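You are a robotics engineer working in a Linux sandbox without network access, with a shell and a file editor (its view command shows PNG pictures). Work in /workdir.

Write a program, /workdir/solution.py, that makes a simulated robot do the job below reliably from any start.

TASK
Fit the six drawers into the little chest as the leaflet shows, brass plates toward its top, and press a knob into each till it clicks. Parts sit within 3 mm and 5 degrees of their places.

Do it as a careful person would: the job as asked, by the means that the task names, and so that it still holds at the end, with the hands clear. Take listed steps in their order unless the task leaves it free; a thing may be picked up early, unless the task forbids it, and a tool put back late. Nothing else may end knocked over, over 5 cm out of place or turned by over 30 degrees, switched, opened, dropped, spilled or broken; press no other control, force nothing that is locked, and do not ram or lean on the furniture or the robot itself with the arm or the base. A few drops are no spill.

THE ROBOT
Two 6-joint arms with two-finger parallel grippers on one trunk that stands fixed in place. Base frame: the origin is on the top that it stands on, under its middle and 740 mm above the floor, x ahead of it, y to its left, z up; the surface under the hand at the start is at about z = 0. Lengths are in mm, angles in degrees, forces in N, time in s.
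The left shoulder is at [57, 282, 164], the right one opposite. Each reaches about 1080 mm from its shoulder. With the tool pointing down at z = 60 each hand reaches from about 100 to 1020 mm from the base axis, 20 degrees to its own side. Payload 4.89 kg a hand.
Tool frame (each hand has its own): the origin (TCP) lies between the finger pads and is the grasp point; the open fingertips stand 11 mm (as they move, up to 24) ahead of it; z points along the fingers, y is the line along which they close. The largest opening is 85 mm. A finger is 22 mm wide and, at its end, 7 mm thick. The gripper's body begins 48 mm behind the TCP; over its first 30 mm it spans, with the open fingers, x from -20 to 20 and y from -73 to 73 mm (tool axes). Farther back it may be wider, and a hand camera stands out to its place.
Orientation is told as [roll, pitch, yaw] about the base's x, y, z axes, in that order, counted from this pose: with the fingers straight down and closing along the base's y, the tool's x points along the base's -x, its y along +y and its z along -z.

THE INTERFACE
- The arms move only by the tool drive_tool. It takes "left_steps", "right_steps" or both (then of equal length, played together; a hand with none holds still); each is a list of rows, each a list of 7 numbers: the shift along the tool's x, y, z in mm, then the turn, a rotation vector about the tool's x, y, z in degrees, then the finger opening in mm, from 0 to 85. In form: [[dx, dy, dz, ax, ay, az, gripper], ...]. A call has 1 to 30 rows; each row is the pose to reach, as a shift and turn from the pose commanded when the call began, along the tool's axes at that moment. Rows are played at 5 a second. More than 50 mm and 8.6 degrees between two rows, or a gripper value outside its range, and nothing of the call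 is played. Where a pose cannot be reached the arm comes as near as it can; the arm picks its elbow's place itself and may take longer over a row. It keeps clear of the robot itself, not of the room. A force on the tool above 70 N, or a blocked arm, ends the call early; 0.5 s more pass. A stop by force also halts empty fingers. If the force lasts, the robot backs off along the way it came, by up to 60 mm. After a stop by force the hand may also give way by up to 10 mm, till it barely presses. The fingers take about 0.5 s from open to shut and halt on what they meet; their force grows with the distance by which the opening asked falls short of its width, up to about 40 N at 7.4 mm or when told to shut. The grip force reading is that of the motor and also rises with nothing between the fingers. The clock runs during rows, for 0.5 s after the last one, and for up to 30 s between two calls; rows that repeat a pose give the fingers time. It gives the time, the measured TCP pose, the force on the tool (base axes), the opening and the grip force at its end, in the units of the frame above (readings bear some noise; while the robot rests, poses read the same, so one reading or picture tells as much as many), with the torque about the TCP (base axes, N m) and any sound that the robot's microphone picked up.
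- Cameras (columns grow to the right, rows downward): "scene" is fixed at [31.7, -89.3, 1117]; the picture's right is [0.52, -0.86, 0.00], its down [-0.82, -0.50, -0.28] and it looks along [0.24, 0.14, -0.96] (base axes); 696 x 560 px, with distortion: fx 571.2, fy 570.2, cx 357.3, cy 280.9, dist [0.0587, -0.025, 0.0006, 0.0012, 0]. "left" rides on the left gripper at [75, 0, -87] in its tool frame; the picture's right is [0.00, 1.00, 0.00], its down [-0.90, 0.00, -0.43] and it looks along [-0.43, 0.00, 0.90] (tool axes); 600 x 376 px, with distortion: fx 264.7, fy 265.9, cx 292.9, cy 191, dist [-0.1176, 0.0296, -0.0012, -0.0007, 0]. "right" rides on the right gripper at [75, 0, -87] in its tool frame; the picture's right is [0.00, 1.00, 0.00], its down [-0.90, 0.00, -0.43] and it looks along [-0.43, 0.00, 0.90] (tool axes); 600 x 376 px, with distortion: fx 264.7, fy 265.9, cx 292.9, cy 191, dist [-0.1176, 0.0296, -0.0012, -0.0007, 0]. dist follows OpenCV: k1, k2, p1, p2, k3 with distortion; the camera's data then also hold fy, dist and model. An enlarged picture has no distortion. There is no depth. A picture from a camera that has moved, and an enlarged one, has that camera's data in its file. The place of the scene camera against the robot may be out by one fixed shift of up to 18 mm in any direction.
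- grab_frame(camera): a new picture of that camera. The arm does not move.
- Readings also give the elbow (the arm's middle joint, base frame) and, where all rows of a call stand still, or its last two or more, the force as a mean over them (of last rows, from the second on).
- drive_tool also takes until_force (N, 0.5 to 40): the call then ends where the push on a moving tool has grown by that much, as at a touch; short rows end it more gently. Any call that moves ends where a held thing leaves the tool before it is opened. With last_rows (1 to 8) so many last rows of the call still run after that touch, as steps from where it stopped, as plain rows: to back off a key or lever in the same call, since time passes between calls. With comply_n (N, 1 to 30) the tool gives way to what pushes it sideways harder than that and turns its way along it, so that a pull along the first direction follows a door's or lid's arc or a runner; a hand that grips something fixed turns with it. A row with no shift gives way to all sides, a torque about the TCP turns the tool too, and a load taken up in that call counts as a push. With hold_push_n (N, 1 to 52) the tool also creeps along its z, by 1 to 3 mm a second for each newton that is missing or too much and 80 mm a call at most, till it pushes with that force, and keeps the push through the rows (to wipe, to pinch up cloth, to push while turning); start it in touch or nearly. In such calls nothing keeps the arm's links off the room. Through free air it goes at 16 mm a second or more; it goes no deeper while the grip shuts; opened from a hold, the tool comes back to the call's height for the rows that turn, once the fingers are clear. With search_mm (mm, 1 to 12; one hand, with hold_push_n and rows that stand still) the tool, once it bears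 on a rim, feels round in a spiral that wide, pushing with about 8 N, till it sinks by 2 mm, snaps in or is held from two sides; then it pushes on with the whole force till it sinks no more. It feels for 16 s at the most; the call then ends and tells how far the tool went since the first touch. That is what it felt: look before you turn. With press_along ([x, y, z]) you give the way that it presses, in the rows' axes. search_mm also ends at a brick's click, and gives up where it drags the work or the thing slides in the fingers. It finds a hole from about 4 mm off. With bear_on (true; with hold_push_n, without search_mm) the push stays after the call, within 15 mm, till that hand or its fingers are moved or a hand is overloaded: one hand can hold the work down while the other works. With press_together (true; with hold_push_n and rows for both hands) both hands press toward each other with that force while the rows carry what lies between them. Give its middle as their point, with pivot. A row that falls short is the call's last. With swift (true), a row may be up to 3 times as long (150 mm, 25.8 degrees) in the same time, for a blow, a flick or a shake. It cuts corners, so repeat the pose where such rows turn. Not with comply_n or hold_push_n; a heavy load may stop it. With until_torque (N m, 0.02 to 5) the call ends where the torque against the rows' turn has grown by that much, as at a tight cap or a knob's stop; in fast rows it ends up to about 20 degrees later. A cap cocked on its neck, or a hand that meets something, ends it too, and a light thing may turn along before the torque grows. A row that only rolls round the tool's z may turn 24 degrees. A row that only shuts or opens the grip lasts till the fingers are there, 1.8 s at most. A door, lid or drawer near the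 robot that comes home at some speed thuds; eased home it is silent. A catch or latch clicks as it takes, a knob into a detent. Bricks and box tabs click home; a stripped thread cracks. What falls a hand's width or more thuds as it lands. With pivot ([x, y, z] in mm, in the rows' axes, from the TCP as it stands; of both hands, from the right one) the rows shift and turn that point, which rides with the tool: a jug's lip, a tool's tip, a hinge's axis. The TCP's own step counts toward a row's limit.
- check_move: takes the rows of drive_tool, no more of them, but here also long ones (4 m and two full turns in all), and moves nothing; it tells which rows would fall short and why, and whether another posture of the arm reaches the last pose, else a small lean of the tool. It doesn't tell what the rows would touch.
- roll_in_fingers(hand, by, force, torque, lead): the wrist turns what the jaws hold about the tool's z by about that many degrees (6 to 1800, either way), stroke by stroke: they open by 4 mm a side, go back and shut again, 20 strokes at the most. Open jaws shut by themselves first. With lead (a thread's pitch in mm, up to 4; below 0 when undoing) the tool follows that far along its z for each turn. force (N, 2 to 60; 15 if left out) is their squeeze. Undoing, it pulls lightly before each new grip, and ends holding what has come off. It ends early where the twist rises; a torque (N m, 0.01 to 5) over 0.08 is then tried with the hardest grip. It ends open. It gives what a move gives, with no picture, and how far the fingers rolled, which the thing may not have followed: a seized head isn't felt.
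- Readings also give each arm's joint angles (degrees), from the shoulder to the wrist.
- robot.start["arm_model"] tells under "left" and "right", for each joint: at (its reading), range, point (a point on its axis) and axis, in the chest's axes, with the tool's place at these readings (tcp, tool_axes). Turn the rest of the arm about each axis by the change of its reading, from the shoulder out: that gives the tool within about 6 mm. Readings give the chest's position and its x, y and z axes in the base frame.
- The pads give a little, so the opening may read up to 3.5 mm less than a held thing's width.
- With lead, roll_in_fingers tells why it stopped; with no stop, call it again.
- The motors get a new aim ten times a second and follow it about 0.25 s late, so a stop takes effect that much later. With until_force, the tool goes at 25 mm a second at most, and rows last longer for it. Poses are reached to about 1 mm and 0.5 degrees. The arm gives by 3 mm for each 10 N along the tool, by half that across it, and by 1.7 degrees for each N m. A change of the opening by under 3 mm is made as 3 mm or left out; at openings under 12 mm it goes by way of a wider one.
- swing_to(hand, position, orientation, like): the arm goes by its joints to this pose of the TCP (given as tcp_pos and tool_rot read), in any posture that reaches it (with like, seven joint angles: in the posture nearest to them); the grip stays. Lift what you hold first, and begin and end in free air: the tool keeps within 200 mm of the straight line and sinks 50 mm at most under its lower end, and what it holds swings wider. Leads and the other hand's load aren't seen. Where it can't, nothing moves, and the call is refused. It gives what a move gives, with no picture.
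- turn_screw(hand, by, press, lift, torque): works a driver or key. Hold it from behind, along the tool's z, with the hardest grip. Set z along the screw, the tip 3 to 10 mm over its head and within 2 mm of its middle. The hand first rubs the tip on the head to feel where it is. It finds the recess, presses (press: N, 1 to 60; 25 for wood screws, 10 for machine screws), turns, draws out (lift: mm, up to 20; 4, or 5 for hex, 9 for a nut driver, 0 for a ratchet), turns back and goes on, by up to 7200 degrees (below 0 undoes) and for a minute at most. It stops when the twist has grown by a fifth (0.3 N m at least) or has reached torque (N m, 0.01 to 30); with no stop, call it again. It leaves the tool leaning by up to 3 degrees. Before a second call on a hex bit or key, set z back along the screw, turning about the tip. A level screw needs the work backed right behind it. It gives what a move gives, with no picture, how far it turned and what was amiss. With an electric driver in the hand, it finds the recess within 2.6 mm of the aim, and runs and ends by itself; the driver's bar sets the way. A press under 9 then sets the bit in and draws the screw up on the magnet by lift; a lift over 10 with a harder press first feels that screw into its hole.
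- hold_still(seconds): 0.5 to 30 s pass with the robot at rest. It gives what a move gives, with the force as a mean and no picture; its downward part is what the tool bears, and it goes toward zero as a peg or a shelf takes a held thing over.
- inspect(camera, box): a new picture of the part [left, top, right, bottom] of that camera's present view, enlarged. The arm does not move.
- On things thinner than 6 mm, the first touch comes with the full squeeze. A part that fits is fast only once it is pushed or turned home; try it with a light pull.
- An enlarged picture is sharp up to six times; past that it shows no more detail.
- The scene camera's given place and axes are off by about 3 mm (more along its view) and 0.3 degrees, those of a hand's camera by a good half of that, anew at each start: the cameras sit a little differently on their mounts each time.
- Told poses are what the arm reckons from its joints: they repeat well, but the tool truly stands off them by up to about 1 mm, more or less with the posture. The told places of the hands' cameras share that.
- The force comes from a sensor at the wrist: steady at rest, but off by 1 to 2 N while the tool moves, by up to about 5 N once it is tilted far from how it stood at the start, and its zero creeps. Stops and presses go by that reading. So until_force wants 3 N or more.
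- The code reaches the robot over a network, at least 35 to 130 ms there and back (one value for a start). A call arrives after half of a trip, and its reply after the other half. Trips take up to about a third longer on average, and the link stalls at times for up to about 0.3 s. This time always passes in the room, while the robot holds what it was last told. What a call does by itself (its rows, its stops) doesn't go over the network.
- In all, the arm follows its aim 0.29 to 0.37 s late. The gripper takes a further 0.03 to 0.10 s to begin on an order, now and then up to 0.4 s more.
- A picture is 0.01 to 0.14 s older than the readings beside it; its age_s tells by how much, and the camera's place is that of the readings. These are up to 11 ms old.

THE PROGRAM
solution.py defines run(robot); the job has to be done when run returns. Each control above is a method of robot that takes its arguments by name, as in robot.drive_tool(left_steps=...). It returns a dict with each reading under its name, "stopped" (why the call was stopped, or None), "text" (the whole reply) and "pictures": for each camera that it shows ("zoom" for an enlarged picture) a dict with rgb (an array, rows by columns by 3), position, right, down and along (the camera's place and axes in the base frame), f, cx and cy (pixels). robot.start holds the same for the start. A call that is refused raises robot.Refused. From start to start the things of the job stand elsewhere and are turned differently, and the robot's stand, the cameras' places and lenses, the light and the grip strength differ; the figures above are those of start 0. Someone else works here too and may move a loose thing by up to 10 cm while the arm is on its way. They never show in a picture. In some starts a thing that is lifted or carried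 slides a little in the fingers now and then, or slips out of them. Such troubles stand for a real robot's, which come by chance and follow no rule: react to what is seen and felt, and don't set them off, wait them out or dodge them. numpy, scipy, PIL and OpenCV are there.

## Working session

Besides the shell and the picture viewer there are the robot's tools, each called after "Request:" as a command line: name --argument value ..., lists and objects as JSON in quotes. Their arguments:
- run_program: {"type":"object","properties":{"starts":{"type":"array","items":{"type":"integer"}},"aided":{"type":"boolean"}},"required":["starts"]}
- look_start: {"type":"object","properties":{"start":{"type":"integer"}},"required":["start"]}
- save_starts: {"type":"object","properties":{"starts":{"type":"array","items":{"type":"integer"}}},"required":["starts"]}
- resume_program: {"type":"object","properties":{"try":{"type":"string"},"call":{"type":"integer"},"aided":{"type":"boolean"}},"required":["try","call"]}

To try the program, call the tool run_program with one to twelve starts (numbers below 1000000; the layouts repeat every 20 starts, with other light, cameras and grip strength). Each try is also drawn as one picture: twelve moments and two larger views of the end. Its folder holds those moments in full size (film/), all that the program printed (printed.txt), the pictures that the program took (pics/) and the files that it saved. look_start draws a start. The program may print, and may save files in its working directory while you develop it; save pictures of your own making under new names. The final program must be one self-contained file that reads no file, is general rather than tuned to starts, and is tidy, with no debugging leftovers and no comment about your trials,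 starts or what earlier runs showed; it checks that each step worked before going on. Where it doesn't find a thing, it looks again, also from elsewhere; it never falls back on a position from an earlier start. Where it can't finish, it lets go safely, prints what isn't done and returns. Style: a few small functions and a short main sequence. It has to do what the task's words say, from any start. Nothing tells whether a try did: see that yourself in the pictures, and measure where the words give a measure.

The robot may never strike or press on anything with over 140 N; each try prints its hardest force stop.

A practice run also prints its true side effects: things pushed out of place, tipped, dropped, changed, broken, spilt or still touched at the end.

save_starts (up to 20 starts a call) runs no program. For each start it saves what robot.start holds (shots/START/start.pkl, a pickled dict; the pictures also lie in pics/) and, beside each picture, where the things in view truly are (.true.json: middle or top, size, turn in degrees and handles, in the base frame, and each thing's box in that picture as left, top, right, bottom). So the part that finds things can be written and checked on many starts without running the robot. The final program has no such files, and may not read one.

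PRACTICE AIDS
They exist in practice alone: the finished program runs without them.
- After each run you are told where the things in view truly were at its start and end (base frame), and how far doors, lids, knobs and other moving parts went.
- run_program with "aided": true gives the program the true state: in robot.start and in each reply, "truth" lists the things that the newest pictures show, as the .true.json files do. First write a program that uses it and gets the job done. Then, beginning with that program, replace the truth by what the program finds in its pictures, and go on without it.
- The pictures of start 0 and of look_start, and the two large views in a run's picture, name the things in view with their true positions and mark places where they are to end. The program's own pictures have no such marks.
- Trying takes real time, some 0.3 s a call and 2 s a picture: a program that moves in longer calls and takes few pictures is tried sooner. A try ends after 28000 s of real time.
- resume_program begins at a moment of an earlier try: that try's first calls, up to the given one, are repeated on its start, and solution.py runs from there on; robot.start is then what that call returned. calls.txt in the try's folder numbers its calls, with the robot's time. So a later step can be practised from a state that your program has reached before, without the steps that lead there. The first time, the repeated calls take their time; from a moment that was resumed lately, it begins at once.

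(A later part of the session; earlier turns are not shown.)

```bash
cd /workdir; cat dev/p3.py; cat dev/p4.py
```

```text
# ---------------------------------------------------------------- finding things

def spot_chest(views):
    """The chest's rough pose, from its bright rim round six dark cells and the cornice on its top side."""
    best, pose = 0, None
    for view, yaw in product(views, range(-20, 21, 4)):
        pattern = np.zeros((200, 140), np.float32)
        fill(pattern, block((-57, 57), (-93, 93), [0])[:, :2] + (70, 100), 1)
        fill(pattern, block((57, 65), (-99, 99), [0])[:, :2] + (70, 100), 1)
        for cell in CELLS:
            fill(pattern, carry(cell, CELL)[:, :2] + (70, 100), 0)
        plane = shift(*view.at_height(np.array(view.rgb.shape[1::-1]) / 2, RIM_Z)) @ turn(z=yaw)
        white = view.flattened(view.shares['grey'] * view.rgb[..., 1] ** 2, plane, (400, 600))
        white[::2, ::2] += 500      # keeps blank areas from matching
        for half_turn, template in ((0, pattern), (180, pattern[::-1, ::-1].copy())):
            _, match, _, (x, y) = cv2.minMaxLoc(cv2.matchTemplate(white, template, cv2.TM_CCOEFF_NORMED))
            if match > max(best, 0.5):
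                best, pose = match, plane @ shift(x + 70 - 200, y + 100 - 300) @ turn(z=half_turn)
    return pose


def read_panel(view, sheet):
    """From the leaflet's view of the chest from above: the colours in the order of CELLS, and its middle.

    The sheet's x runs up the leaflet and its y to the reader's left; it need only be roughly placed.
    """
    size = (260, 600)
    view = replace(view, whites=[carry(sheet, block((-300, 200), (-400, 400), [0]))])
    paint = view.flattened(sum(view.shares[colour] for colour in PAINTS), sheet, size) > 0.4
    tints = view.flattened(view.tints, sheet, size)
    _, _, patches, _ = cv2.connectedComponentsWithStats(cv2.morphologyEx(np.uint8(paint), cv2.MORPH_CLOSE, np.ones((7, 7))))
    for x, y, high, wide, area in sorted(patches[1:], key=lambda patch: -patch[4]):
        if not (1.45 < wide / high < 1.9 and 70 < wide < 160 and area > 0.75 * high * wide):
            continue
        seen = []
        for cell in CELLS:
            across, down = (np.arange(-0.35, 0.36, 0.05) + cell[axis, 3] / pitch for axis, pitch in ((0, 53.5), (1, 59.5)))
            patch = tints[np.ix_(np.int32(y + wide * (0.5 + down / 3)), np.int32(x + high * (0.5 + across / 2)))]
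            seen.append(np.median(patch, axis=(0, 1)))

        def misfit(colours):
            return norm(np.array(seen) - [PAINTS[colour] for colour in colours], axis=1)

        colours = min(permutations(PAINTS), key=lambda colours: (misfit(colours) ** 2).sum())
        if misfit(colours).max() < 0.4:
            return colours, carry(sheet, [x + (high - size[0]) / 2, y + (wide - size[1]) / 2, 0])
    return None


def paint_mask(view, shape, pose):
    mask = np.zeros_like(view.free)
    for piece in shape.painted:
        fill(mask, view.project(carry(pose, piece)), 1)
    for piece in shape.marks if from_front(view, pose) else shape.bare:
        fill(mask, view.project(carry(pose, piece)), 0)
    return mask * view.free


def overlap(views, colour, pose):
    """How well a part at this pose accounts for its colour in the views, from 0 to 1."""
    masks = [paint_mask(view, shape_of(colour), pose) for view in views]
    both = sum(np.vdot(mask, view.shares[colour]) for mask, view in zip(masks, views))
    either = sum(mask.sum() + view.shares[colour].sum() for mask, view in zip(masks, views)) - both
    return both / (either + 1)


def centroid(mask):
    moments = cv2.moments(mask)
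    return np.array([moments['m10'], moments['m01']]) / max(moments['m00'], 1e-6)


def meeting_point(views, pixels):
    across = [np.eye(3) - np.outer(view.ray(pixel), view.ray(pixel)) for view, pixel in zip(views, pixels)]
    return np.linalg.solve(sum(across), sum(a @ view.camera[:3, 3] for a, view in zip(across, views)))


def nearest_patch(view, colour, point):
    """The pixel of the patch of this colour that is large and near to the point, or None."""
    size = shape_of(colour).size * view.scale(point)
    rated = [(area * np.exp(-(norm(pixel - view.project(point)) / (size + 25 * view.scale(point))) ** 2), tuple(pixel))
             for pixel, area in view.blobs(colour)]
    merit, pixel = max(rated, default=(0, None))
    return np.array(pixel) if merit > 0.05 * size ** 2 else None


def woodiness(views, pose):
    """How much of a drawer's body, at this pose, is wood in the views."""
    wood = area = 0
    for view in views:
        mask = np.zeros_like(view.free)
        fill(mask, view.project(carry(pose, BODY)), 1)
        fill(mask, view.project(carry(pose, FRONT)), 0)
        wood, area = wood + np.vdot(mask, view.shares['wood']), area + np.vdot(mask, view.free)
    return (wood + 100) / (area + 100)


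def attitudes(shape):
    """Orientations that cover all the ways a part can lie."""
    for slant in range(0, 181, 18):
        for way in np.arange(0, 360, 18 / max(np.sin(np.radians(slant)), 0.05)):
            for yaw in range(0, 1 if shape.round else 360, 18):
                yield turn(z=way) @ turn(y=slant) @ turn(z=yaw)


def rough_poses(cuts, colour):
    """Poses of all attitudes that put the part's paint where the cut-outs show it, the best first."""
    shape = shape_of(colour)
    aim = meeting_point(cuts, [centroid(cut.shares[colour]) for cut in cuts])
    poses = []
    for attitude in attitudes(shape):
        pose = shift(*aim) @ attitude @ shift(z=-shape.middle)
        drawn = meeting_point(cuts, [centroid(paint_mask(cut, shape, pose)) for cut in cuts])
        poses.append(shift(*(aim - drawn)) @ pose)
    return sorted((pose for pose in poses if carry(pose, shape.points)[:, 2].min() > -0.3 * shape.size),
                  key=lambda pose: -overlap(cuts, colour, pose))


def solve_pose(views, colour, point):
    """The pose of the part that two or more views show near this point, and how well it fits."""
    shape = shape_of(colour)
    sights = [(view, pixel) for view in views if (pixel := nearest_patch(view, colour, point)) is not None]
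    if len(sights) < 2:
        return None, 0
    middle = meeting_point(*zip(*sights))
    guesses = rough_poses([view.around(middle, 1.4 * shape.size, 64) for view in views], colour)[:5]
    cuts = [view.around(middle, 1.4 * shape.size, 160) for view in views]
    reaches = np.array([0.1, 0.05]) * shape.size
    guesses = [refine(cuts, colour, guess, reaches=reaches)[0] for guess in guesses]
    if shape is DRAWER:     # its front looks much the same turned over or turned round
        guesses.sort(key=lambda pose: -overlap(cuts, colour, pose))
        guesses = [guess @ shift(z=shape.middle) @ turn(*half_turn) @ shift(z=-shape.middle)
                   for guess in guesses[:2] for half_turn in np.r_[np.zeros((1, 3)), 180 * np.eye(3)]]
    rated = []
    for guess in guesses:
        if carry(guess, shape.points)[:, 2].min() > -8 and overlap(cuts, colour, guess) > 0.25:
            pose, share = refine(views, colour, guess, reaches=(2.5, 1.5, 1), body=True)
            doubt = 0 if shape is KNOB else 0.2 * (1 - woodiness(views, pose))
            rated.append((pose, (share + overlap(cuts, colour, pose)) / 2 - doubt))
    return max(rated, key=lambda pair: pair[1], default=(None, 0))


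# ---------------------------------------------------------------- the hands

OPEN = 85
WRIST = (0, 0, -242)        # where the last two joints' axes cross


class Setback(Exception):
    """A step didn't go as planned."""


def fingertip(opening):
    return np.sqrt(57 ** 2 - (opening / 2 - 6.2) ** 2) - 33


def finger_pieces(opening):
    tip, pieces = fingertip(opening), []
    for side in (-1, 1):
        def ys(inner, outer):
            return side * (opening / 2 + inner), side * (opening / 2 + outer)

        linkage = block((-20, 20), ys(0, 28), (-60, tip - 42))
        linkage[::2, 1] = side * np.tile((10, 60 + 0.15 * opening), 2)
        pieces += [block((-8, 8), ys(0, 7.5), (tip - 3, tip)), block((-11, 11), ys(0, 7.5), (tip - 38, tip - 3)),
                   block((-8, 8), ys(7.5, 15), (tip - 42, tip - 7)), linkage]
    return pieces


def filled(piece, spacing):
    """Points all through a piece with eight corners."""
    points = piece.reshape(2, 2, 2, 3)
    for axis in range(3):
        first, last = np.split(points, 2, axis)
        shares = np.linspace(0, 1, 2 + int(norm(last - first, axis=3).max() / spacing))
        points = np.concatenate([first + share * (last - first) for share in shares], axis)
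    return points.reshape(-1, 3)


@cache
def hand_points(opening):
    fingers = [filled(piece, 14 if piece[:, 2].min() < -50 else 7) for piece in finger_pieces(opening)]
    palm, camera = block((-20, 20), (-73, 73), (-78, -58)), block((45, 102), (-26, 26), (-118, -74))
    trunk = lathe(*((z, 46) for z in range(-78, -310, -25)))[::2]
    return np.concatenate(fingers + [filled(palm, 20), filled(camera, 14), trunk])


def camera_of(picture):
    pose = shift(*picture['position'])
    pose[:3, :3] = Rotation.from_matrix(np.c_[picture['right'], picture['down'], picture['along']]).as_matrix()
    return pose


class Hand:
    def __init__(self, robot, side, whites):
        self.robot, self.side, self.sign = robot, side, 1 if side == 'left' else -1
        self.base = np.array(robot.start['arm_model'][side]['point'][0][:2])
        self.rest = tool([*(self.base + (280, 170 * self.sign)), 320])
        self.read(robot.start)
        self.aim, self.landings, self.grip = self.pose, 0, OPEN     # the commanded pose and opening
        self.lens = robot.start['pictures'][side]
        self.mount = inv(self.pose) @ camera_of(self.lens)
        self.mount_error, self.cast, self.whites = np.eye(4), np.zeros(2), whites
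        self.load = self.held = None        # the part in the fingers and its pose in the tool's frame

    def read(self, reply):
        self.pose = shift(*reply[self.side + '_tcp_pos'])
        self.pose[:3, :3] = Rotation.from_euler('xyz', reply[self.side + '_tool_rot'], degrees=True).as_matrix()
        self.pose = self.pose @ DOWN
        self.opening, self.report = reply[self.side + '_opening'], reply['text']
        self.wrench = np.r_[reply[self.side + '_ft_force'], reply[self.side + '_ft_torque']]

    def radius(self, pose):
        return norm(carry(pose, WRIST)[:2] - self.base)

    def heading(self, pose):
        """The way the arm points with the tool at this pose; the wrist is set off to one side."""
        offset = np.degrees(np.arcsin(134 / max(134, self.radius(pose))))
        return bearing(carry(pose, WRIST)[:2] - self.base) + self.sign * offset

    def yaw(self, pose):
        """The tool's yaw, counted so that the last joint is within half a turn of its middle."""
        _, _, z, w = Rotation.from_matrix((pose @ DOWN)[:3, :3]).as_quat()
        return self.heading(pose) + wrap(np.degrees(2 * np.arctan2(z, w)) - self.heading(pose))

    def points(self, pose, opening):
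        """Points of the hand and of the wrist's joints."""
        sideways = turn(z=self.heading(pose))[:3, 1]
        outward = np.cross(sideways, -pose[:3, 2])
        joint = carry(pose, WRIST) - 100 * outward / norm(outward)
        housing = lathe(*((self.sign * z, 52) for z in range(-60, 190, 40)))[::3]
        housing = carry(shift(*joint) @ turn(z=self.heading(pose)) @ turn(x=-90), housing)
        return np.r_[carry(pose, hand_points(round(opening))), housing]

    def path(self, start, goals, stride, swing=8.3):
        """Poses through the goals, at most a stride and a swing apart."""
        def numbers(pose):
            return np.r_[pose[:3, 3], self.yaw(pose), six_of(turn(z=-self.yaw(pose)) @ pose @ DOWN)[3:]]

        poses = []
        for first, last in pairwise(map(numbers, [start, *goals])):
            way = last - first
            count = int(max(norm(way[:3]) / stride, (abs(way[3]) + norm(way[4:])) / swing)) + 1
            poses += [shift(*at[:3]) @ turn(z=at[3]) @ turn(*at[4:]) @ DOWN
                      for at in np.linspace(first, last, count + 1)[1:]]
        return poses

    def rows(self, poses):
        rows = [six_of(inv(self.aim) @ pose) for pose in poses]
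        for before, row in pairwise(rows):
            if norm(row[3:] - before[3:]) > 180:        # the turn goes on beyond half a turn
                row[3:] *= 1 - 360 / norm(row[3:])
        return {self.side + '_steps': [[*row.tolist(), float(self.grip)] for row in rows]}

    def reaches(self, goals):
        try:
            return 'every row is in reach' in self.robot.check_move(**self.rows(self.path(self.aim, goals, 2000, 50)))
        except self.robot.Refused:
            return False

    def drive(self, poses, **feel):
        """Plays the poses; tells whether a touch ended the call. Any other stop is a setback."""
        try:
            reply = self.robot.drive_tool(**self.rows(poses), **feel)
        except self.robot.Refused as refusal:
            raise Setback(refusal) from None
        self.read(reply)
        note_drive(self, poses, reply, feel)
        error = six_of(inv(poses[-1]) @ self.pose)
        if reply['stopped'] or 'hold_push_n' in feel or norm(error[:3]) > 2.5:
            self.aim, self.landings = self.pose, 0
        else:       # the commanded pose isn't told, so it is kept as a running mean of the landings
            self.landings = min(self.landings + 1, 6)
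            self.aim = poses[-1] @ step(error / self.landings)
        if self.load and (self.opening < 10 or 'left the tool' in self.report):
            self.load = None
            raise Setback('a part slipped out of the fingers')
        if reply['stopped'] and not feel:
            raise Setback(reply['stopped'])
        return bool(reply['stopped'])

    def move(self, *goals):
        poses = self.path(self.aim, goals, 30 if self.load else 45) + [goals[-1]]
        for first in range(0, len(poses), 21):
            self.drive(poses[first:first + 21])

    def feel_to(self, goal, force):
        """Moves slowly toward the goal; tells whether something was in the way."""
        return self.drive(self.path(self.aim, [goal], 10), until_force=force)

    def jaws(self, opening):
        self.grip = opening
        self.drive([self.aim])

    def facing(self, point, distance, yaw, lean):
        """A tool pose from which the camera looks at the point; the yaw is counted from the way to it."""
        pose = tool((0, 0, 0), bearing(point[:2] - self.base) + yaw, lean)
        return shift(*(point - carry(pose @ self.mount, (0, 0, distance)))) @ pose

    def picture(self, box):
        picture = self.robot.inspect(camera=self.side, box=[int(edge) for edge in box])['pictures']['zoom']
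        view = View(np.float32(picture['rgb']), camera_of(picture) @ self.mount_error, picture['f'],
                    np.array([picture['cx'], picture['cy']]), self.cast,
                    [carry(self.pose, piece) for piece in finger_pieces(self.opening)], self.whites)
        note_view(self, view)
        return view

    def view(self, point, half):
        """An enlarged picture that shows at least `half` mm all round the point."""
        local = carry(inv(self.pose @ self.mount), point)
        lens = self.lens
        matrix = np.array([[lens['f'], 0, lens['cx']], [0, lens['fy'], lens['cy']], [0, 0, 1]])
        pixel = cv2.projectPoints(local[None], np.zeros(3), np.zeros(3), matrix, np.array(lens['dist']))[0].ravel()
        middle = np.array(lens['rgb'].shape[1::-1]) / 2
        extent = middle * np.clip(half * lens['f'] / local[2] / middle[1], 1 / 6, 1)
        pixel = np.clip(pixel, extent, 2 * middle - extent)
        return self.picture([*(pixel - extent), *(pixel + extent)])
```

```bash
cd /workdir; sed -n 1,320p dev/p5.py
```

```text
# ---------------------------------------------------------------- the bench

@dataclass(eq=False)
class Part:
    colour: str
    pose: np.ndarray        # where it rests, or last rested
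    clicked: bool = False

    @property
    def shape(self):
        return shape_of(self.colour)

    def pieces(self, pose):
        return [carry(pose, piece) for piece in self.shape.painted + self.shape.bare]


@cache
def part_points(shape):
    return shape.points[::3] if shape is KNOB else np.r_[filled(FRONT, 12), filled(BODY, 14)]


class Bench:
    """What is known to be where, and the moves and looks that keep clear of it."""

    def __init__(self, robot):
        self.whites = []        # pieces of the chest and the leaflet, for all views
        self.hands = [Hand(robot, side, self.whites) for side in ('left', 'right')]
        self.chest = self.sheet = None
        self.loose, self.fitted = [], []
        self.setbacks = 0       # with the present part
        self.chance = np.random.default_rng(0)

    def obstacles(self, but=None):
        """(pose, piece) of everything that stands on the table."""
        things = [(part.pose, part.shape.points) for part in self.loose + self.fitted if part is not but]
        if self.chest is not None:
            things += [(self.chest, piece) for piece in FIXTURES]
        if self.sheet is not None:      # with the wall behind it
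            things += [(self.sheet, SHEET), (level(self.sheet), block((165, 600), (-2000, 2000), (-100, 2000)))]
        return things

    def clearance(self, points, but=None):
        gap = points[:, 2].min()
        for pose, piece in self.obstacles(but):
            local = (points - pose[:3, 3]) @ pose[:3, :3]
            gap = min(gap, np.maximum(piece.min(axis=0) - local, local - piece.max(axis=0)).max(axis=1).min())
        return gap

    def lacks(self, colour):
        return sum(part.colour == colour for part in self.loose + self.fitted) < (6 if colour == 'knob' else 1)

    def nearest_hands(self, point):
        return sorted(self.hands, key=lambda hand: norm(point[:2] - hand.base))

    def take(self, hand):
        """Gets the other hand out of this one's way."""
        for other in self.hands:
            if other is not hand:
                self.park(other)
        return hand

    def park(self, hand):
        if norm(hand.aim[:3, 3] - hand.rest[:3, 3]) > 10:
            self.travel(hand, hand.rest, OPEN)

    def route(self, hand, start, goal, load=None, held=None):
        """Up, across at the lowest height that is clear, and down. It bends round the arm's own base."""
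        across = [start, goal]
        nearest = min(hand.path(start, [goal], 40), key=hand.radius)
        if hand.radius(nearest) < min(240, hand.radius(start) - 5, hand.radius(goal) - 5):
            away = carry(nearest, WRIST)[:2] - hand.base
            across.insert(1, shift(*away * (280 / norm(away) - 1)) @ nearest)
        lowest = max(start[2, 3], goal[2, 3], 0 if load else 205)
        for height in np.arange(lowest, lowest + 260, 15):
            way = [shift(z=height - pose[2, 3]) @ pose for pose in across]
            poses = way[:1] + hand.path(way[0], way[1:], 25, 15)
            points = [hand.points(pose, OPEN if load is None else 60) for pose in poses]
            points += [carry(pose @ held, part_points(load.shape)) for pose in poses if load]
            if self.clearance(np.concatenate(points), load) > 12:
                break
        return way + [goal]

    def travel(self, hand, goal, opening=None):
        way = self.route(hand, hand.aim, goal, hand.load, hand.held)
        if opening is not None and hand.aim[2, 3] < 150:
            hand.move(way.pop(0))
        hand.grip = hand.grip if opening is None else opening
        hand.move(*way)
        if norm(hand.pose[:3, 3] - goal[:3, 3]) > 4:
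            raise Setback('the arm fell short')

    def views(self, hand, point, distance, half, stances):
        """Views of the point from those stances (yaw, lean) that can be reached and that differ."""
        ways = []
        for stance in stances:
            pose = hand.facing(point, distance, *stance)
            way = (pose @ hand.mount)[:3, 2]
            if any(way @ other > 0.94 for other in ways) or hand.radius(pose) < 200:
                continue
            if self.clearance(hand.points(pose, OPEN)) > 25 and self.take(hand).reaches(self.route(hand, hand.aim, pose)):
                self.travel(hand, pose, OPEN)
                ways.append(way)
                yield hand.view(point, half)

    def overview(self, hand):
        """Two pictures of this hand's half of the table."""
        self.travel(self.take(hand), tool([385, 25 + 305 * hand.sign, 420], lean=10), OPEN)
        return [hand.picture(box) for box in ([0, 20, 330, 228], [270, 20, 600, 228])]

    def surveys(self):
        """Pictures of the whole table at first, then closer ones of one area after another."""
        yield [view for hand in self.hands[::-1] for view in self.overview(hand)]
        for x, y in product((330, 140, 500), (0, -270, 270, -540, 540, 800)):
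            point = np.array([x, y, 30.0])
            stances = [(0, 15), (0, 35), (60, 35), (-60, 35), (0, 55), (0, 0)]
            yield list(islice(chain(*(self.views(hand, point, 340, 150, stances) for hand in self.nearest_hands(point))), 1))


def find_chest(bench):
    """Finds the chest, and sets each camera's colours and mount by looking at it from three sides."""
    for hand in bench.hands:
        hand.move(placed_at(hand.aim, [*hand.aim[:2, 3], 400]))
    seen = []
    for hand in bench.hands:
        views = bench.overview(hand)
        hand.cast = colour_cast(views)
        seen += [replace(view, cast=hand.cast) for view in views]
    for views in chain([seen], bench.surveys()):
        rough = spot_chest(views)
        note('rough chest', rough)
        if rough is not None and all(calibrate(bench, hand, rough) for hand in bench.hands[::-1]):
            bench.whites += [carry(bench.chest, piece) for piece in FIXTURES[1:]]
            return [replace(view) for view in seen]
    raise Setback('the chest was not found')


def calibrate(bench, hand, rough):
    stances = [(0, 25), (85, 0), (-85, 0), (0, 0), (60, 40), (-60, 40)]
    views = list(islice(bench.views(hand, rough[:3, 3], 240, 100, stances), 3))
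    if len(views) < 2:
        return False
    rough, _, _ = refine_chest(views[:1], rough, CELLS, [5, 5, 0, 0, 0, 3] + [0] * 6, (8, 4, 2))
    chest, error, share = refine_chest(views, rough, CELLS, (4, 4, 0.3, 0, 0, 2, 3, 3, 3, 0.3, 0.3, 0.3), (7, 4, 2, 1, 1))
    note('calibrate', hand.side, chest, error, share)
    if share < 0.7:
        return False
    hand.mount_error = hand.mount_error @ error
    bench.chest = chest if bench.chest is None else chest @ step(six_of(inv(chest) @ bench.chest) / 2)
    return True


def read_leaflet(bench):
    """The drawers' colours in the order of CELLS. The leaflet stands beyond the board."""
    foot = np.array([carry(bench.chest, BOARD)[:, 0].max() + 17, bench.chest[1, 3], 0])
    sheet = shift(*foot) @ turn(y=-SHEET_SLOPE) @ shift(x=100)
    for distance, y in product((400, 330), (-130, 0, -260, 130)):
        plane = sheet @ shift(y=y)
        for hand in bench.nearest_hands(plane[:3, 3]):
            for view in bench.views(hand, plane[:3, 3], distance, 0.38 * distance, [(0, -15), (-20 * hand.sign, 5)]):
                if panel := read_panel(view, plane):
                    bench.sheet = placed_at(sheet, view.at_height(view.project(panel[1]), PANEL_Z))
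                    bench.whites.append(carry(bench.sheet, SHEET))
                    note('leaflet', panel[0], bench.sheet)
                    return panel[0]
    raise Setback('the leaflet could not be read')


def sightings(bench, views, colour):
    """(view, pixel, point) of patches that may be such a part, the likeliest first."""
    height, whole, least = (41, 320, 0.25) if colour == 'knob' else (65, 2900, 0.08)
    rated = []
    for view in views:
        printed = view.covered([carry(bench.sheet, SHEET)])
        for pixel, area in view.blobs(colour):
            point = view.at_height(pixel, height)
            share = area / view.scale(point) ** 2 / whole
            if least < share < 2.5 and point[0] < bench.sheet[0, 3] + 120:
                rated.append((min(share, 1 / share) - printed[int(pixel[1]), int(pixel[0])], view, pixel, point))
    return [entry[1:] for entry in sorted(rated, key=lambda entry: -entry[0])]


def settled(bench, colour, pose):
    """The pose made exact where the part stands upright; a knob's y axis is made level."""
    if colour != 'knob':
        return level(pose) if tilt(pose) < 4 else pose
    holes = [bench.chest @ slot for slot in SLOTS] + [part.pose @ KNOB_IN_DRAWER for part in bench.fitted]
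    if any(norm(hole[:2, 3] - pose[:2, 3]) < 4 and abs(hole[2, 3] - pose[2, 3]) < 4 for hole in holes):
        return shift(*pose[:3, 3])
    return shift(*pose[:3, 3]) @ turn(z=bearing(pose[:, 2])) @ turn(y=tilt(pose))


def examine(bench, colour, point):
    """Looks at a place from several sides; the pose of the part of this colour there, or None."""
    stances = [(65, 0), (-65, 0), (0, 48), (0, 25), (0, -5), (70, 45), (-70, 45), (140, 0), (-140, 0), (0, 70)]
    distance, half = (200, 55) if colour == 'knob' else (240, 95)
    views, best = [], (None, 0.55)
    for view in islice(chain(*(bench.views(hand, point, distance, half, stances)
                               for hand in bench.nearest_hands(point))), 4):
        views.append(view)
        if len(views) > 1:
            pose, fit = solve_pose(views[-3:], colour, point)
            note('examine', colour, point, len(views), pose, fit)
            best = (pose, fit) if fit > best[1] - 0.05 else best
            if fit > 0.8 and (len(views) > 2 or tilt(pose) < 4) or len(views) > 2 and fit == 0:
                break
    return None if best[0] is None else settled(bench, colour, best[0])


def new_parts(bench, views, colour, ruled_out):
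    """The parts of this colour that these views show and that aren't known yet."""
    looks = 0
    for view, pixel, point in sightings(bench, views, colour):
        def shows(place, within):
            return norm(view.project(place) - pixel) < within * view.scale(place)

        known = [part.pose[:3, 3] for part in bench.loose + bench.fitted if part.colour == colour]
        if not bench.lacks(colour) or looks > 2 or any(shows(place, 15) for place in known + ruled_out):
            continue
        slots = [bench.chest @ slot for slot in SLOTS if colour == 'knob']
        pose = next((slot for slot in slots if shows(slot[:3, 3], 8)), None)
        if pose is None:
            pose, looks = examine(bench, colour, point), looks + 1
        if pose is None or any(norm(pose[:3, 3] - place) < 12 for place in known):
            ruled_out.append(point)
        else:
            yield Part(colour, pose)


def find_parts(bench, first_views=()):
    """Learns afresh where the loose parts are. Tells whether all were found."""
    former, bench.loose = [part for part in bench.loose if part.shape is DRAWER], []
    ruled_out = {colour: [] for colour in [*PAINTS, 'knob']}
    for views in chain([first_views] if first_views else [], bench.surveys()):
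        for part in former:
            cuts = [view.around(part.pose[:3, 3], 1.4 * DRAWER.size) for view in views]
            if bench.lacks(part.colour) and any(overlap([cut], part.colour, part.pose) > 0.8 for cut in cuts):
                bench.loose.append(part)
        for colour, places in ruled_out.items():
            for part in new_parts(bench, views, colour, places):
                bench.loose.append(part)
        note('found', [part.colour for part in bench.loose])
        if not any(map(bench.lacks, ruled_out)):
            return True
    return False


# ---------------------------------------------------------------- choosing a grip

@dataclass(eq=False)
class Grip:
    pose: np.ndarray    # of the tool, in the part's frame
    width: float
    lean: float         # against the part's axis
    cost: float


@cache
def grips(shape):
    # where on the part, how far the fingertips go beyond, offset toward the camera, widths by yaw, leans, cost
    front, head = {0: 57, 90: 51, 180: 57, 270: 51}, dict.fromkeys(range(0, 360, 30), 20)
    kinds = ([(shift(z=-5), 9, 0, front, range(-110, 111, 5), 0),
              (shift(z=-5), 3.5, 0, front, range(-30, 31, 5), 40),
              (shift(z=-58), 8, 0, {0: 51, 180: 51}, range(90, 271, 5), 40),
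              (shift(z=-36) @ turn(x=90), 0, 0, {0: 72, 180: 72}, range(0, 360, 10), 60)] if shape is DRAWER else
             [(shift(), 7.5, 0, head, range(0, 360, 5), 0),
              (shift(), 5, 4, head, range(0, 360, 5), 10),
              (shift(z=-7.5) @ turn(x=90), 4, 0, {0: 28, 180: 28}, range(0, 360, 10), 60)])
    return [Grip(pose, width, np.copysign(round(tilt(pose @ DOWN)), wrap(lean)), cost)
            for place, depth, offset, widths, leans, cost in kinds for yaw, width in widths.items() for lean in leans
            for pose in [place @ tool((0, 0, 0), yaw, lean) @ shift(offset, 0, depth - fingertip(width))]]


def strain(hand, pose):
    """How awkward a tool pose is for this arm."""
    twist = abs(hand.yaw(pose) - hand.heading(pose))
    if tilt(pose @ DOWN) > 63 or twist > 170 or hand.radius(pose) < 205:
        return np.inf
    return tilt(pose @ DOWN) * (1 + tilt(pose @ DOWN) / 90) + twist / 15 + max(0, 240 - hand.radius(pose)) + norm(pose[:2, 3] - hand.base) / 8


def picks(bench, part, pose, leans):
    """(cost, hand, grip) of the ways to take the part at this pose with a lean in that range."""
    whim = 25 * max(0, bench.setbacks - 1)      # so that a way that fails isn't tried over and over
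    ways = [(grip.cost + strain(hand, grasp) + bench.chance.uniform(0, whim), hand, grip)
            for grip in grips(part.shape) for hand in bench.hands
            if leans[0] <= grip.lean <= leans[1] and (grasp := pose @ grip.pose)[2, 2] < -0.45
            and abs(grasp[2, 1]) < (0.4 if part.shape.round else 0.7)]
    for cost, hand, grip in sorted((way for way in ways if way[0] < np.inf), key=lambda way: way[0]):
        way_in = [hand.points(pose @ grip.pose @ shift(z=-back), grip.width + 12) for back in (0, 25, 50)]
        if (gap := bench.clearance(np.concatenate(way_in), part)) > 1.5:
            yield cost + 6 * max(0, 6 - gap), hand, grip


def resting_poses(bench, part, attitudes):
    """(cost, pose) of the part in these attitudes on free spots of the board."""
    spots = [carry(bench.chest, (x, y, BOARD_Z - RIM_Z)) for x in range(50, 201, 30) for y in range(-360, 361, 30)]
    spots.sort(key=lambda spot: norm(spot - part.pose[:3, 3]))
    for room in (105, 75, 50):
        disc = lathe(*((6, radius) for radius in range(room, 0, -15)))
        for spot in islice((spot for spot in spots if bench.clearance(spot + disc, part) > 3), 0, 18, 6):
            for attitude, yaw in product(attitudes, range(0, 360, 30)):
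                pose = turn(z=yaw) @ attitude
                points = carry(pose, part.shape.points)
                yield 105 - room, shift(*(spot - (*points[:, :2].mean(axis=0), points[:, 2].min()))) @ pose


def stages(bench, part, home):
    """(leans, goals, drop) of the steps that lead home, the last one first: home, upright, on its side."""
    if part.shape is KNOB:
        return [((-40, 35), [(0, home @ turn(z=yaw)) for yaw in range(0, 360, 30)], 0),
                ((-180, 180), list(resting_poses(bench, part, [turn(y=90)])), 0)]
    return [((-10, 30), [(0, home)], 18),
            ((-60, 60), list(resting_poses(bench, part, [np.eye(4)])), 0),
            ((-180, 180), list(resting_poses(bench, part, [turn(y=90), turn(y=-90), turn(x=90), turn(x=-90)])), 0)]


def can_carry(bench, hand, part, pose, grip, goal=None):
    """Whether the arm can pick the part up from this pose, and put it at the goal if there is one."""
```

```bash
cd /workdir; sed -n 320,610p dev/p5.py
```

```text
    """Whether the arm can pick the part up from this pose, and put it at the goal if there is one."""
    grasp, lifted = pose @ grip.pose, drawn_out(part, pose) @ pose @ grip.pose
    way = bench.route(bench.take(hand), hand.aim, grasp @ shift(z=-50)) + [grasp, lifted]
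    if goal is not None:
        way += bench.route(hand, lifted, shift(z=80) @ goal @ grip.pose, part, inv(grip.pose)) + [goal @ grip.pose]
    return hand.reaches(way)


def moves(bench, part, pose, steps):
    """The (hand, grip, goal) that take the part from this pose as near to the first of the steps as can be."""
    for number, (leans, goals, drop) in enumerate(steps):
        options = sorted(((cost + extra + strain(hand, goal @ grip.pose), hand, grip, index)
                          for cost, hand, grip in islice(picks(bench, part, pose, leans), 40)
                          for index, (extra, goal) in enumerate(goals) if (goal @ grip.pose)[2, 2] < -0.45),
                         key=lambda option: option[0])
        can_pick = cache(lambda hand, grip: can_carry(bench, hand, part, pose, grip))
        leads_on = cache(lambda index: number == 0 or any(moves(bench, part, goals[index][1], steps[:number])))
        likely = ((hand, grip, goals[index][1]) for cost, hand, grip, index in options if cost < np.inf
                  and release_height(bench, hand, part, goals[index][1] @ grip.pose, grip.width) <= drop
                  and can_pick(hand, grip) and leads_on(index))
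        for hand, grip, goal in islice(likely, 40):
            if can_carry(bench, hand, part, pose, grip, goal):
                yield hand, grip, goal


def plan(bench, part, home):
    """The next move as (part, hand, grip, goal): of this part, or else of one that is in its way."""
    for move in moves(bench, part, part.pose, stages(bench, part, home)):
        return part, *move
    for other in sorted(bench.loose, key=lambda other: norm(other.pose[:3, 3] - part.pose[:3, 3])):
        if other is not part and norm(other.pose[:3, 3] - part.pose[:3, 3]) < 140:
            for move in moves(bench, other, other.pose, stages(bench, other, home)[1:]):
                return other, *move
    raise Setback('no grip was found')


def release_height(bench, hand, part, pose, width):
    """How far above this tool pose the fingers have room to let go."""
    points = hand.points(pose, width + 7)
    return next((rise for rise in (0, 3, 6, 9, 12, 16, 18) if bench.clearance(points + (0, 0, rise), part) > 1.4), 99)


def drawn_out(part, pose):
    """The first lift from this pose, which runs along the part's axis in case it is in a cell or a hole."""
    way = pose[:3, 2] if tilt(pose) < 45 else np.array([0, 0, 1])
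    return shift(*way * (15 if part.shape is KNOB else 65))


# ---------------------------------------------------------------- handling

def pick_up(bench, hand, part, grip):
    bench.travel(hand, part.pose @ grip.pose @ shift(z=-50), min(OPEN, grip.width + 12))
    view = hand.view(part.pose[:3, 3], 15 + 1.3 * part.shape.size)
    lean = 0.3 if tilt(part.pose) < 1 else 3
    pose, share = refine([view], part.colour, part.pose, (2, 2, 0.7, lean, lean, 3))
    note('hover', part.colour, six_of(inv(part.pose) @ pose), share)
    if share < 0.5 or norm(pose[:3, 3] - part.pose[:3, 3]) > 5:
        raise Setback('a part is not where it was')
    grasp = placed_at(part.pose, pose[:3, 3]) @ grip.pose if part.shape.round else pose @ grip.pose
    hand.move(grasp @ shift(z=-32))
    if hand.feel_to(grasp, 6):
        raise Setback('the fingers met something on the way in')
    hand.jaws(0)
    if abs(hand.opening - grip.width) > 4:
        raise Setback('the fingers did not close on the part')
    hand.load, hand.held = part, inv(grip.pose)
    hand.move(drawn_out(part, part.pose) @ grasp)


def measure_load(hand, view=None):
    """Finds anew how the part sits in the fingers, between which it can slide and swing."""
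    part, guess = hand.load, hand.pose @ hand.held
    view = view or hand.view(carry(guess, (0, 0, -0.5 * part.shape.size)), 1.6 * part.shape.size)
    spread = (3, 0.7, 3, 0.3, 4, 0.3) if part.shape is KNOB else (3, 1, 3, 1, 3, 1)
    enough = 0.55 if part.shape is KNOB else 0.75
    best = guess, 0
    for pitch, slide in product((0, 12, -12, 25, -25), (0, 6, -6)):
        frame = placed_at(hand.pose, carry(guess, (0, 0, part.shape.middle)))
        start = frame @ shift(z=slide) @ turn(y=pitch) @ inv(frame) @ guess
        fit = refine([view], part.colour, start, spread, (5, 2.5, 1.5, 1), True, hand.pose)
        best = max(best, fit, key=lambda pair: pair[1])
        if best[1] > enough:
            break
    note('load', part.colour, six_of(inv(guess) @ best[0]), best[1], pitch, slide)
    if best[1] < 0.6 * enough:
        raise Setback('the part in the fingers could not be made out')
    hand.held = inv(hand.pose) @ best[0]


def let_go(hand):
    part, hand.load = hand.load, None
    part.pose = hand.pose @ hand.held
    hand.jaws(min(OPEN, hand.opening + 7))
    hand.move(hand.aim @ shift(z=-55))


def set_down(bench, hand, goal):
    bench.travel(hand, shift(z=15) @ goal @ inv(hand.held))
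    with suppress(Setback):
        measure_load(hand)
        hand.move(shift(z=8) @ goal @ inv(hand.held))
    if hand.load:
        hand.feel_to(shift(z=-1) @ goal @ inv(hand.held), 3)
        let_go(hand)


def look_past_load(bench, hand, goal, rise, back, target, half):
    """Holds the part above and beside its goal; a view of the target, with the part masked out."""
    above = shift(z=rise) @ goal @ inv(hand.held)
    bench.travel(hand, shift(*-back * level(above)[:3, 0]) @ above)
    view = hand.view(target, half)
    measure_load(hand, view if hand.load.shape is KNOB else None)
    return replace(view, blockers=view.blockers + hand.load.pieces(hand.pose @ hand.held))


def insert_drawer(bench, hand, cell):
    home = bench.chest @ cell @ DRAWER_IN_CELL
    view = look_past_load(bench, hand, home, 82, 60, (bench.chest @ cell)[:3, 3], 45)
    view = replace(view, blockers=view.blockers + [carry(part.pose, FRONT) for part in bench.fitted])
    seen, _, share = refine_chest([view], bench.chest @ cell, [np.eye(4)], [2, 2, 0.3, 0, 0, 1] + [0] * 6)
    note('cell', six_of(inv(bench.chest @ cell) @ seen), share)
    home = seen @ DRAWER_IN_CELL if share > 0.5 else home
    for _ in range(5):
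        hand.move(shift(z=78) @ home @ inv(hand.held))
        measure_load(hand)
        seat = home @ inv(hand.held)
        hand.move(shift(z=65) @ seat)
        before = hand.wrench
        note('aimed', six_of(inv(home) @ hand.pose @ hand.held), carry(inv(home) @ hand.pose @ hand.held, (0, 0, -72)))
        if not hand.feel_to(shift(z=52) @ seat, 4) or hand.pose[2, 3] < seat[2, 3] + 58:
            hand.feel_to(shift(z=release_height(bench, hand, hand.load, seat, hand.opening)) @ seat, 15)
            return let_go(hand)
        torque = (hand.wrench - before)[3:5]        # its way tells which edge of the drawer met the rim
        note('RIM', hand.wrench - before)
        home = shift(*np.array([torque[1], -torque[0]]) * 0.9 / (norm(torque) + 1e-3)) @ home
    raise Setback('a drawer would not enter its cell')


def insert_knob(bench, hand, goal, drawer):
    knob = hand.load
    for _ in range(3):
        view = look_past_load(bench, hand, goal, 26, 16, drawer.pose[:3, 3] + (0, 0, 12), 42)
        knobs = [carry(part.pose, HEAD) for part in bench.fitted if part.shape is KNOB]
        seen, share = refine([replace(view, blockers=view.blockers + knobs)], drawer.colour, drawer.pose,
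                             (1.5, 1.5, 0.3, 0, 0, 1), (3, 1.5, 1))
        note('hole', six_of(inv(drawer.pose) @ seen), share)
        goal = placed_at(goal, ((seen if share > 0.4 else drawer.pose) @ KNOB_IN_DRAWER)[:3, 3])
        seat = goal @ inv(hand.held)
        hand.move(shift(z=16) @ seat, shift(z=10) @ seat)
        hand.drive([hand.aim] * 5, hold_push_n=25, search_mm=4, press_along=(-hand.aim[2, :3]).tolist())
        knob.clicked = 'heard: snap' in hand.report
        note('pressed', knob.clicked, six_of(inv(seat) @ hand.pose))
        if not knob.clicked:
            measure_load(hand)
        if knob.clicked or (hand.pose @ hand.held)[2, 3] < goal[2, 3] + 4.5:
            return let_go(hand)
    raise Setback('a knob would not enter its hole')


def seen_at(hand, part, home):
    """The pose of a part that was just let go at its home, or None if it isn't there."""
    view = hand.view(home[:3, 3], 10 + 1.2 * part.shape.size)
    spread = (1, 1, 2, 1, 1, 0) if part.shape is KNOB else (1, 1, 2, 0.3, 0.3, 1)
    pose, share = refine([view], part.colour, home, spread, (3, 1.5, 1))
    note('seen', part.colour, six_of(inv(home) @ pose), share)
    return pose if share > (0.5 if part.shape is KNOB else 0.7) else None


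def has_entered(part, home):
    off = six_of(inv(home) @ part.pose)
    if part.shape is KNOB:
        return norm(off[:2]) < 3 and abs(off[2]) < 5 and tilt(part.pose) < 20
    return norm(off[:2]) < 4 and off[2] < 55 and norm(off[3:]) < 5


def is_home(part, home):
    return has_entered(part, home) and (part.clicked if part.shape is KNOB else part.pose[2, 3] < home[2, 3] + 2.6)


def push_home(bench, part, home):
    """Presses on a part that stands in its cell or hole with the tips of the shut fingers."""
    hand = bench.take(bench.nearest_hands(home[:3, 3])[0])
    top, force = part.shape.points[:, 2].max(), 35 if part.shape is KNOB else 20
    touch = tool(part.pose[:3, 3] + (0, 0, top + fingertip(0)), hand.heading(tool(home[:3, 3])))
    bench.travel(hand, shift(z=6) @ touch, 0)
    firm = hand.feel_to(shift(z=home[2, 3] - part.pose[2, 3] - force / 2) @ touch, force)
    note('PUSHED', firm, 'snap' in hand.report, hand.pose[2, 3] - touch[2, 3])
    part.clicked = 'heard: snap' in hand.report or firm and hand.pose[2, 3] - top - fingertip(0) < home[2, 3] + 1
    hand.move(shift(z=55) @ touch)
    hand.jaws(50)
    return hand


def bring(bench, part, home, insert):
    """Makes one move that gets the part nearer to its home. Returns the hand that did it."""
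    part, hand, grip, goal = plan(bench, part, home)
    note('plan', part.colour, hand.side, grip.width, grip.lean, grip.cost, part.pose @ grip.pose, goal @ grip.pose, goal)
    pick_up(bench, hand, part, grip)
    if norm(goal[:3, 3] - home[:3, 3]) < 1:
        insert(hand, goal)
    else:
        set_down(bench, hand, goal)
    return hand


def make_safe(bench):
    """Puts back what is held and draws the hands up."""
    for hand in bench.hands:
        with suppress(Setback):
            if hand.load:
                set_down(bench, hand, hand.load.pose)
        with suppress(Setback):
            if hand.aim[2, 3] < 200 and not hand.load:
                hand.jaws(min(OPEN, max(hand.grip, hand.opening + 7)))
                hand.move(hand.aim @ shift(z=-40))


def advance(bench, part, home, insert):
    """Takes one step with the part and looks at what has become of it."""
    hand = push_home(bench, part, home) if has_entered(part, home) else bring(bench, part, home, insert)
    if part.clicked:
        part.pose = home
        return
    pose = seen_at(hand, part, home) if has_entered(part, home) else None
    pose = examine(bench, part.colour, part.pose[:3, 3]) if pose is None else pose
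    if pose is None:
        raise Setback('a part is not where it was let go')
    part.pose = pose


def fit(bench, colour, home, insert):
    """Gets a part of this colour home, whatever befalls it on the way. Returns it, or None."""
    bench.setbacks = 0
    for _ in range(14):
        parts = [part for part in bench.loose if part.colour == colour]
        part = min(parts, default=None,
                   key=lambda part: (not has_entered(part, home), part.pose[2, 3] < RIM_Z, part.pose[1, 3]))
        try:
            if part is None:
                raise Setback('a part is missing')
            advance(bench, part, home, insert)
            if is_home(part, home):
                part.pose = level(placed_at(part.pose, [*part.pose[:2, 3], home[2, 3]]))
                bench.loose.remove(part)
                bench.fitted.append(part)
                return part
        except Setback as setback:
            note('SETBACK', colour, setback)
            bench.setbacks += 1
            make_safe(bench)
            bench.loose = [other for other in bench.loose if other is not part]
            with suppress(Setback):
                if not find_parts(bench) and part is None or bench.setbacks > 6:
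                    break
    return None


def assemble(bench):
    first_views = find_chest(bench)
    colours = read_leaflet(bench)
    find_parts(bench, first_views)
    drawers = []
    for colour, cell in zip(colours, CELLS):
        drawer = fit(bench, colour, bench.chest @ cell @ DRAWER_IN_CELL, lambda hand, _: insert_drawer(bench, hand, cell))
        if drawer:
            drawers.append(drawer)
        else:
            print(f'Not done: the {colour} drawer is not in its cell.')
    for drawer in sorted(drawers, key=lambda part: part.pose[1, 3]):
        if not fit(bench, 'knob', drawer.pose @ KNOB_IN_DRAWER, lambda hand, goal: insert_knob(bench, hand, goal, drawer)):
            print(f'Not done: the {drawer.colour} drawer has no knob.')


def run(robot):
    bench = Bench(robot)
    try:
        assemble(bench)
    except (Setback, robot.Refused) as trouble:
        print(f'Not done: the chest is not assembled, as {trouble}.')
    make_safe(bench)
    for hand in bench.hands:
        with suppress(Setback):
            bench.park(hand)
```

```bash
cd /workdir; cat dev/hooks.py dev/drop.py dev/ed.py dev/fake.py dev/lv.py dev/ev.sh; ls runs; nproc; free -g
```

```text
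# ================================================================ development hooks
import pickle, time, traceback
VIEWS = []
CLOCK = [0]


def fmt(x):
    if isinstance(x, np.ndarray) and x.shape == (4, 4):
        if x[2, 2] < -0.3:
            return '<%s yaw %.0f tilt %.0f>' % (fmt(x[:3, 3]), bearing(x[:, 1]) - 90, tilt(x @ DOWN)) + ('' if tilt(x @ DOWN) < 1 else 'v')
        return '<%s>' % fmt(six_of(x)) if tilt(x) < 8 else '<%s tilt %.0f to %.0f xz %.2f>' % (fmt(x[:3, 3]), tilt(x), bearing(x[:, 2]), x[2, 0])
    if isinstance(x, (np.ndarray, list, tuple)):
        return '[' + ' '.join(fmt(v) for v in x) + ']'
    if isinstance(x, (float, np.floating)):
        return ('%.2f' if abs(x) < 1 else '%.1f') % x
    return str(x)


def note(*a):
    with open('log.txt', 'a') as f:
        print('#', *map(fmt, a), 'v%d' % (len(VIEWS) - 1), file=f)


def note_drive(hand, poses, reply, feel):
    extra = [l for l in reply['text'].split('\n') if not l.startswith(('left_', 'right_', 'chest ', 'clock', hand.side + ' joints'))]
    with open('log.txt', 'a') as f:
        print(' ', hand.side[0], reply['clock'], fmt(hand.pose), 'err', fmt(hand.pose[:3, 3] - poses[-1][:3, 3]), 'F', fmt(hand.wrench[:3]), 'o', hand.opening,
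              *(['feel'] if feel else []), extra or '', file=f)


def note_view(hand, view):
    VIEWS.append(dict(jpg=cv2.imencode('.png', np.uint8(view.rgb))[1], camera=view.camera, focal=view.focal, centre=view.centre, cast=view.cast,
                      blockers=view.blockers, tool=hand.pose, side=hand.side, held=hand.held if hand.load else None, opening=hand.opening))


real_run = run


def run(robot):
    t0 = time.process_time()
    try:
        real_run(robot)
    except Exception:
        print(traceback.format_exc()[-900:])
    finally:
        pickle.dump(VIEWS, open('views.pkl', 'wb'))
        lines = open('log.txt').read().split('\n')
        print('cpu %.0f' % (time.process_time() - t0), 'views', len(VIEWS), *[l[2:60] + ';' for l in lines if l.startswith(('# SETBACK', '# RIM', '# PUSHED')) and 'dropped' not in l][:6])


# ---- development only: lets each part fall once on its way, to practise the recovery
import zlib
DROPS = dict(rng=None, done=set())
real_look_past_load = look_past_load


def look_past_load(bench, hand, goal, rise, back, target, half):
    if DROPS['rng'] is None:
        DROPS['rng'] = np.random.default_rng(zlib.crc32(hand.lens['rgb'].tobytes()))
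    rng = DROPS['rng']
    if len(bench.fitted) not in DROPS['done']:
        DROPS['done'].add(len(bench.fitted))
        if rng.random() < DROP_RATE[hand.load.shape is KNOB]:
            above = shift(z=rise) @ goal @ inv(hand.held)
            way = bench.route(hand, hand.aim, shift(*-back * level(above)[:3, 0]) @ above, hand.load, hand.held)
            poses = hand.path(hand.aim, way, 30)
            k = rng.integers(1, len(poses) + 1)
            first = max(0, k - 12)
            for i in range(0, first, 20):
                hand.drive(poses[i:min(first, i + 20)])
            part = (poses + poses[-1:] * 4)[first:k + 4]
            rows = hand.rows(part)
            for row in rows[hand.side + '_steps'][max(0, k - first - 1):]:
                row[6] = min(85., hand.opening + 10)
            hand.load = None
            hand.read(hand.robot.drive_tool(**rows))
            hand.aim = hand.pose
            note('DROPPED at', poses[k - 1], hand.report[-40:] if 'heard' in hand.report else '')
            hand.jaws(0)
            raise Setback('dropped')
    return real_look_past_load(bench, hand, goal, rise, back, target, half)
def sub(f, a, b):
    s = open(f'/workdir/dev/{f}.py').read()
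    assert s.count(a) == 1, (f, s.count(a), a)
    open(f'/workdir/dev/{f}.py', 'w').write(s.replace(a, b))
def between(f, a, b, new):
    s = open(f'/workdir/dev/{f}.py').read()
    i = s.index(a); j = s.index(b, i) if b else len(s)
    open(f'/workdir/dev/{f}.py', 'w').write(s[:i] + new + s[j:])
# smoke test of the motion half with perception stubbed out
import pickle,sys,os,time,json,glob
os.makedirs('/tmp/fk',exist_ok=True); os.chdir('/tmp/fk')
if os.path.exists('log.txt'): os.remove('log.txt')
exec(open('/workdir/solution.py').read())
S=int(sys.argv[1])
start=pickle.load(open(f'/workdir/shots/{S}/start.pkl','rb'))
def truth0(s):
    out={}
    for f in glob.glob(f'/workdir/shots/{s%20}/pics/*.true.json'):
        j=json.load(open(f))
        for t in (j if isinstance(j,list) else [v for x in j.values() if isinstance(x,list) for v in x]): out[t['name']+str(t['centre'])]=t
    return list(out.values())
T=truth0(S)
class Robot:
    class Refused(Exception): pass
    def __init__(s):
        s.start=start; s.t=0; s.calls=0; s.pics=0
        s.pose={h:shift(*start[h+'_tcp_pos'])@DOWN for h in('left','right')}; s.o={'left':85,'right':85}
    def reply(s,text=''):
        r=dict(text=text,stopped=None,clock=round(s.t,1))
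        for h in s.pose:
            r[h+'_tcp_pos']=s.pose[h][:3,3]; r[h+'_tool_rot']=Rotation.from_matrix((s.pose[h]@DOWN)[:3,:3]).as_euler('xyz',degrees=True)
            r[h+'_opening']=s.o[h]; r[h+'_ft_force']=[0,0,0]; r[h+'_ft_torque']=[0,0,0]
        return r
    def drive_tool(s,left_steps=None,right_steps=None,**k):
        h,rows=('left',left_steps) if left_steps else ('right',right_steps)
        assert 1<=len(rows)<=30,len(rows)
        prev=np.eye(4)
        for r in rows:
            d=six_of(inv(prev)@step(r[:6])); prev=step(r[:6])
            assert norm(d[:3])<=50 and norm(d[3:])<=8.6,d
        s.pose[h]=s.pose[h]@prev; s.o[h]=rows[-1][6] or s.width; s.t+=0.5+len(rows)*.2; s.calls+=1
        if 'search_mm' in k: s.pose[h]=shift(z=-10)@s.pose[h]
        return s.reply('heard: snap' if 'search_mm' in k else '')
    def check_move(s,**k):
        assert len(list(k.values())[0])<=30; s.calls+=1
        return {'every row is in reach':1}
    def inspect(s,camera,box):
        s.pics+=1
        assert 0<=box[0]<box[2]<=600 and 0<=box[1]<box[3]<=376,box
        C=s.pose[camera]@inv(shift(*start[camera+'_tcp_pos'])@DOWN)@camera_of(start['pictures'][camera])
        return {'pictures':{'zoom':dict(rgb=np.full((20,20,3),100,np.uint8),position=C[:3,3],right=C[:3,0],down=C[:3,1],along=C[:3,2],f=500,cx=10,cy=10)}}
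robot=Robot()
B=[t['centre'] for t in T if 'board' in t['name']][0]; CH=shift(B[0]-75.5,B[1],86)
spot_chest=lambda v:CH
colour_cast=lambda v:np.zeros(2)
refine_chest=lambda v,g,*a:(g,np.eye(4),1)
refine=lambda v,c,g,*a:(g,1)
def read_panel(view,plane): return list(PAINTS),np.array([B[0]+175+17+31,B[1]-130,61])
def find_parts(bench,fv=None):
    if not fv: return
    for t in T:
        if 'drawer' in t['name'] and t['name'].split()[1] in PAINTS:
            P=shift(*t['centre'])@turn(z=t['yaw']+90)
            if t['centre'][2]<40: P=P@turn(y=float(sys.argv[2]) if len(sys.argv)>2 else 90); 
            bench.loose.append(Part(t['name'].split()[1],P@shift(z=36)))
            list(islice(bench.views(bench.nearest_hands(P[:3,3])[0],P[:3,3],240,95,[(65, 0), (-65, 0), (0, 48), (0, 25)]),2))
    bench.loose+=[Part('knob',CH@s) for s in SLOTS[:6]]
    print([(p.colour,fmt(p.pose)) for p in bench.loose[:6]])
def examine(bench,colour,point): return [p.pose for p in bench.loose if norm(p.pose[:3,3]-point)<1e-6][0]
pu=pick_up
def pick_up(bench,hand,part,grip): robot.width=grip.width; pu(bench,hand,part,grip)
run(robot); print(robot.t,robot.calls,robot.pics)
import pickle,sys,time,os
sys.path.insert(0,'/workdir/dev')
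from vsheet import sheet
for f in('p1','p2','p3','p4','p5'): exec(open(f'/workdir/dev/{f}.py').read())
src=open('/workdir/dev/hooks.py').read(); exec(src[src.index('def fmt'):src.index('def note(')])
def note(*a): print('#',*map(fmt,a))
np.set_printoptions(precision=2,suppress=True,linewidth=200)
class VL:
    def __init__(s,run):
        import glob
        s.raw=pickle.load(open(glob.glob(f'/workdir/runs/{run}*/views.pkl')[0] if '_' in run else sorted(glob.glob(f'/workdir/runs/*_start{run}/views.pkl'))[-1],'rb'))
        s.cast={p['side']:p['cast'] for p in s.raw}
    def __len__(s): return len(s.raw)
    def __getitem__(s,k):
        if isinstance(k,slice): return [s[i] for i in range(*k.indices(len(s)))]
        p=s.raw[k]; v=View(np.float32(cv2.imdecode(p['jpg'],1)),p['camera'],p['focal'],p['centre'],s.cast[p['side']] if k<4 else p['cast'],p['blockers']); v.p=p; return v
def draw(v,items=(),gamma=0.8):
    im=(255*(v.rgb/255)**gamma).astype(np.uint8).copy()
    for pose,pieces,col in items:
        for pc in pieces:
            h=cv2.convexHull(np.rint(v.project(carry(pose,pc))*16).astype(np.int32)); cv2.polylines(im,[h],True,col,1,cv2.LINE_AA,4)
    return im
if __name__=='__main__' and len(sys.argv)>2:
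    V=VL(sys.argv[1]); ks=[int(k) for k in sys.argv[3:]]
    sheet([draw(V[k],gamma=1) for k in ks],int(sys.argv[2]),labels=ks,maxw=1500)
#!/bin/bash
# ev.sh run pattern nth lines : condensed events from the nth match on
grep '^#' /workdir/runs/$1/log.txt | grep -v '^# found' | awk -v p="$2" -v n="$3" -v m="$4" '$0~p{c++} c>=n&&k++<m' | sed -E 's/0\.00/0/g; s/-0([ \]])/0\1/g; s/(\.[0-9])[0-9]([ \]])/\1\2/g; s/^# //' | cut -c1-${5:-150}
002_start0
003_start0
004_start0
005_start0
006_start0
006_start20
006_start40
007_start2
008_start2
009_start21
009_start32
009_start40
009_start43
009_start57
009_start66
010_start100
010_start103
010_start105
010_start108
011_start108
012_start103
012_start104
012_start106
012_start107
012_start109
012_start112
2
               total        used        free      shared  buff/cache   available
Mem:               3           0           3           0           0           3
Swap:              0           0           0
```

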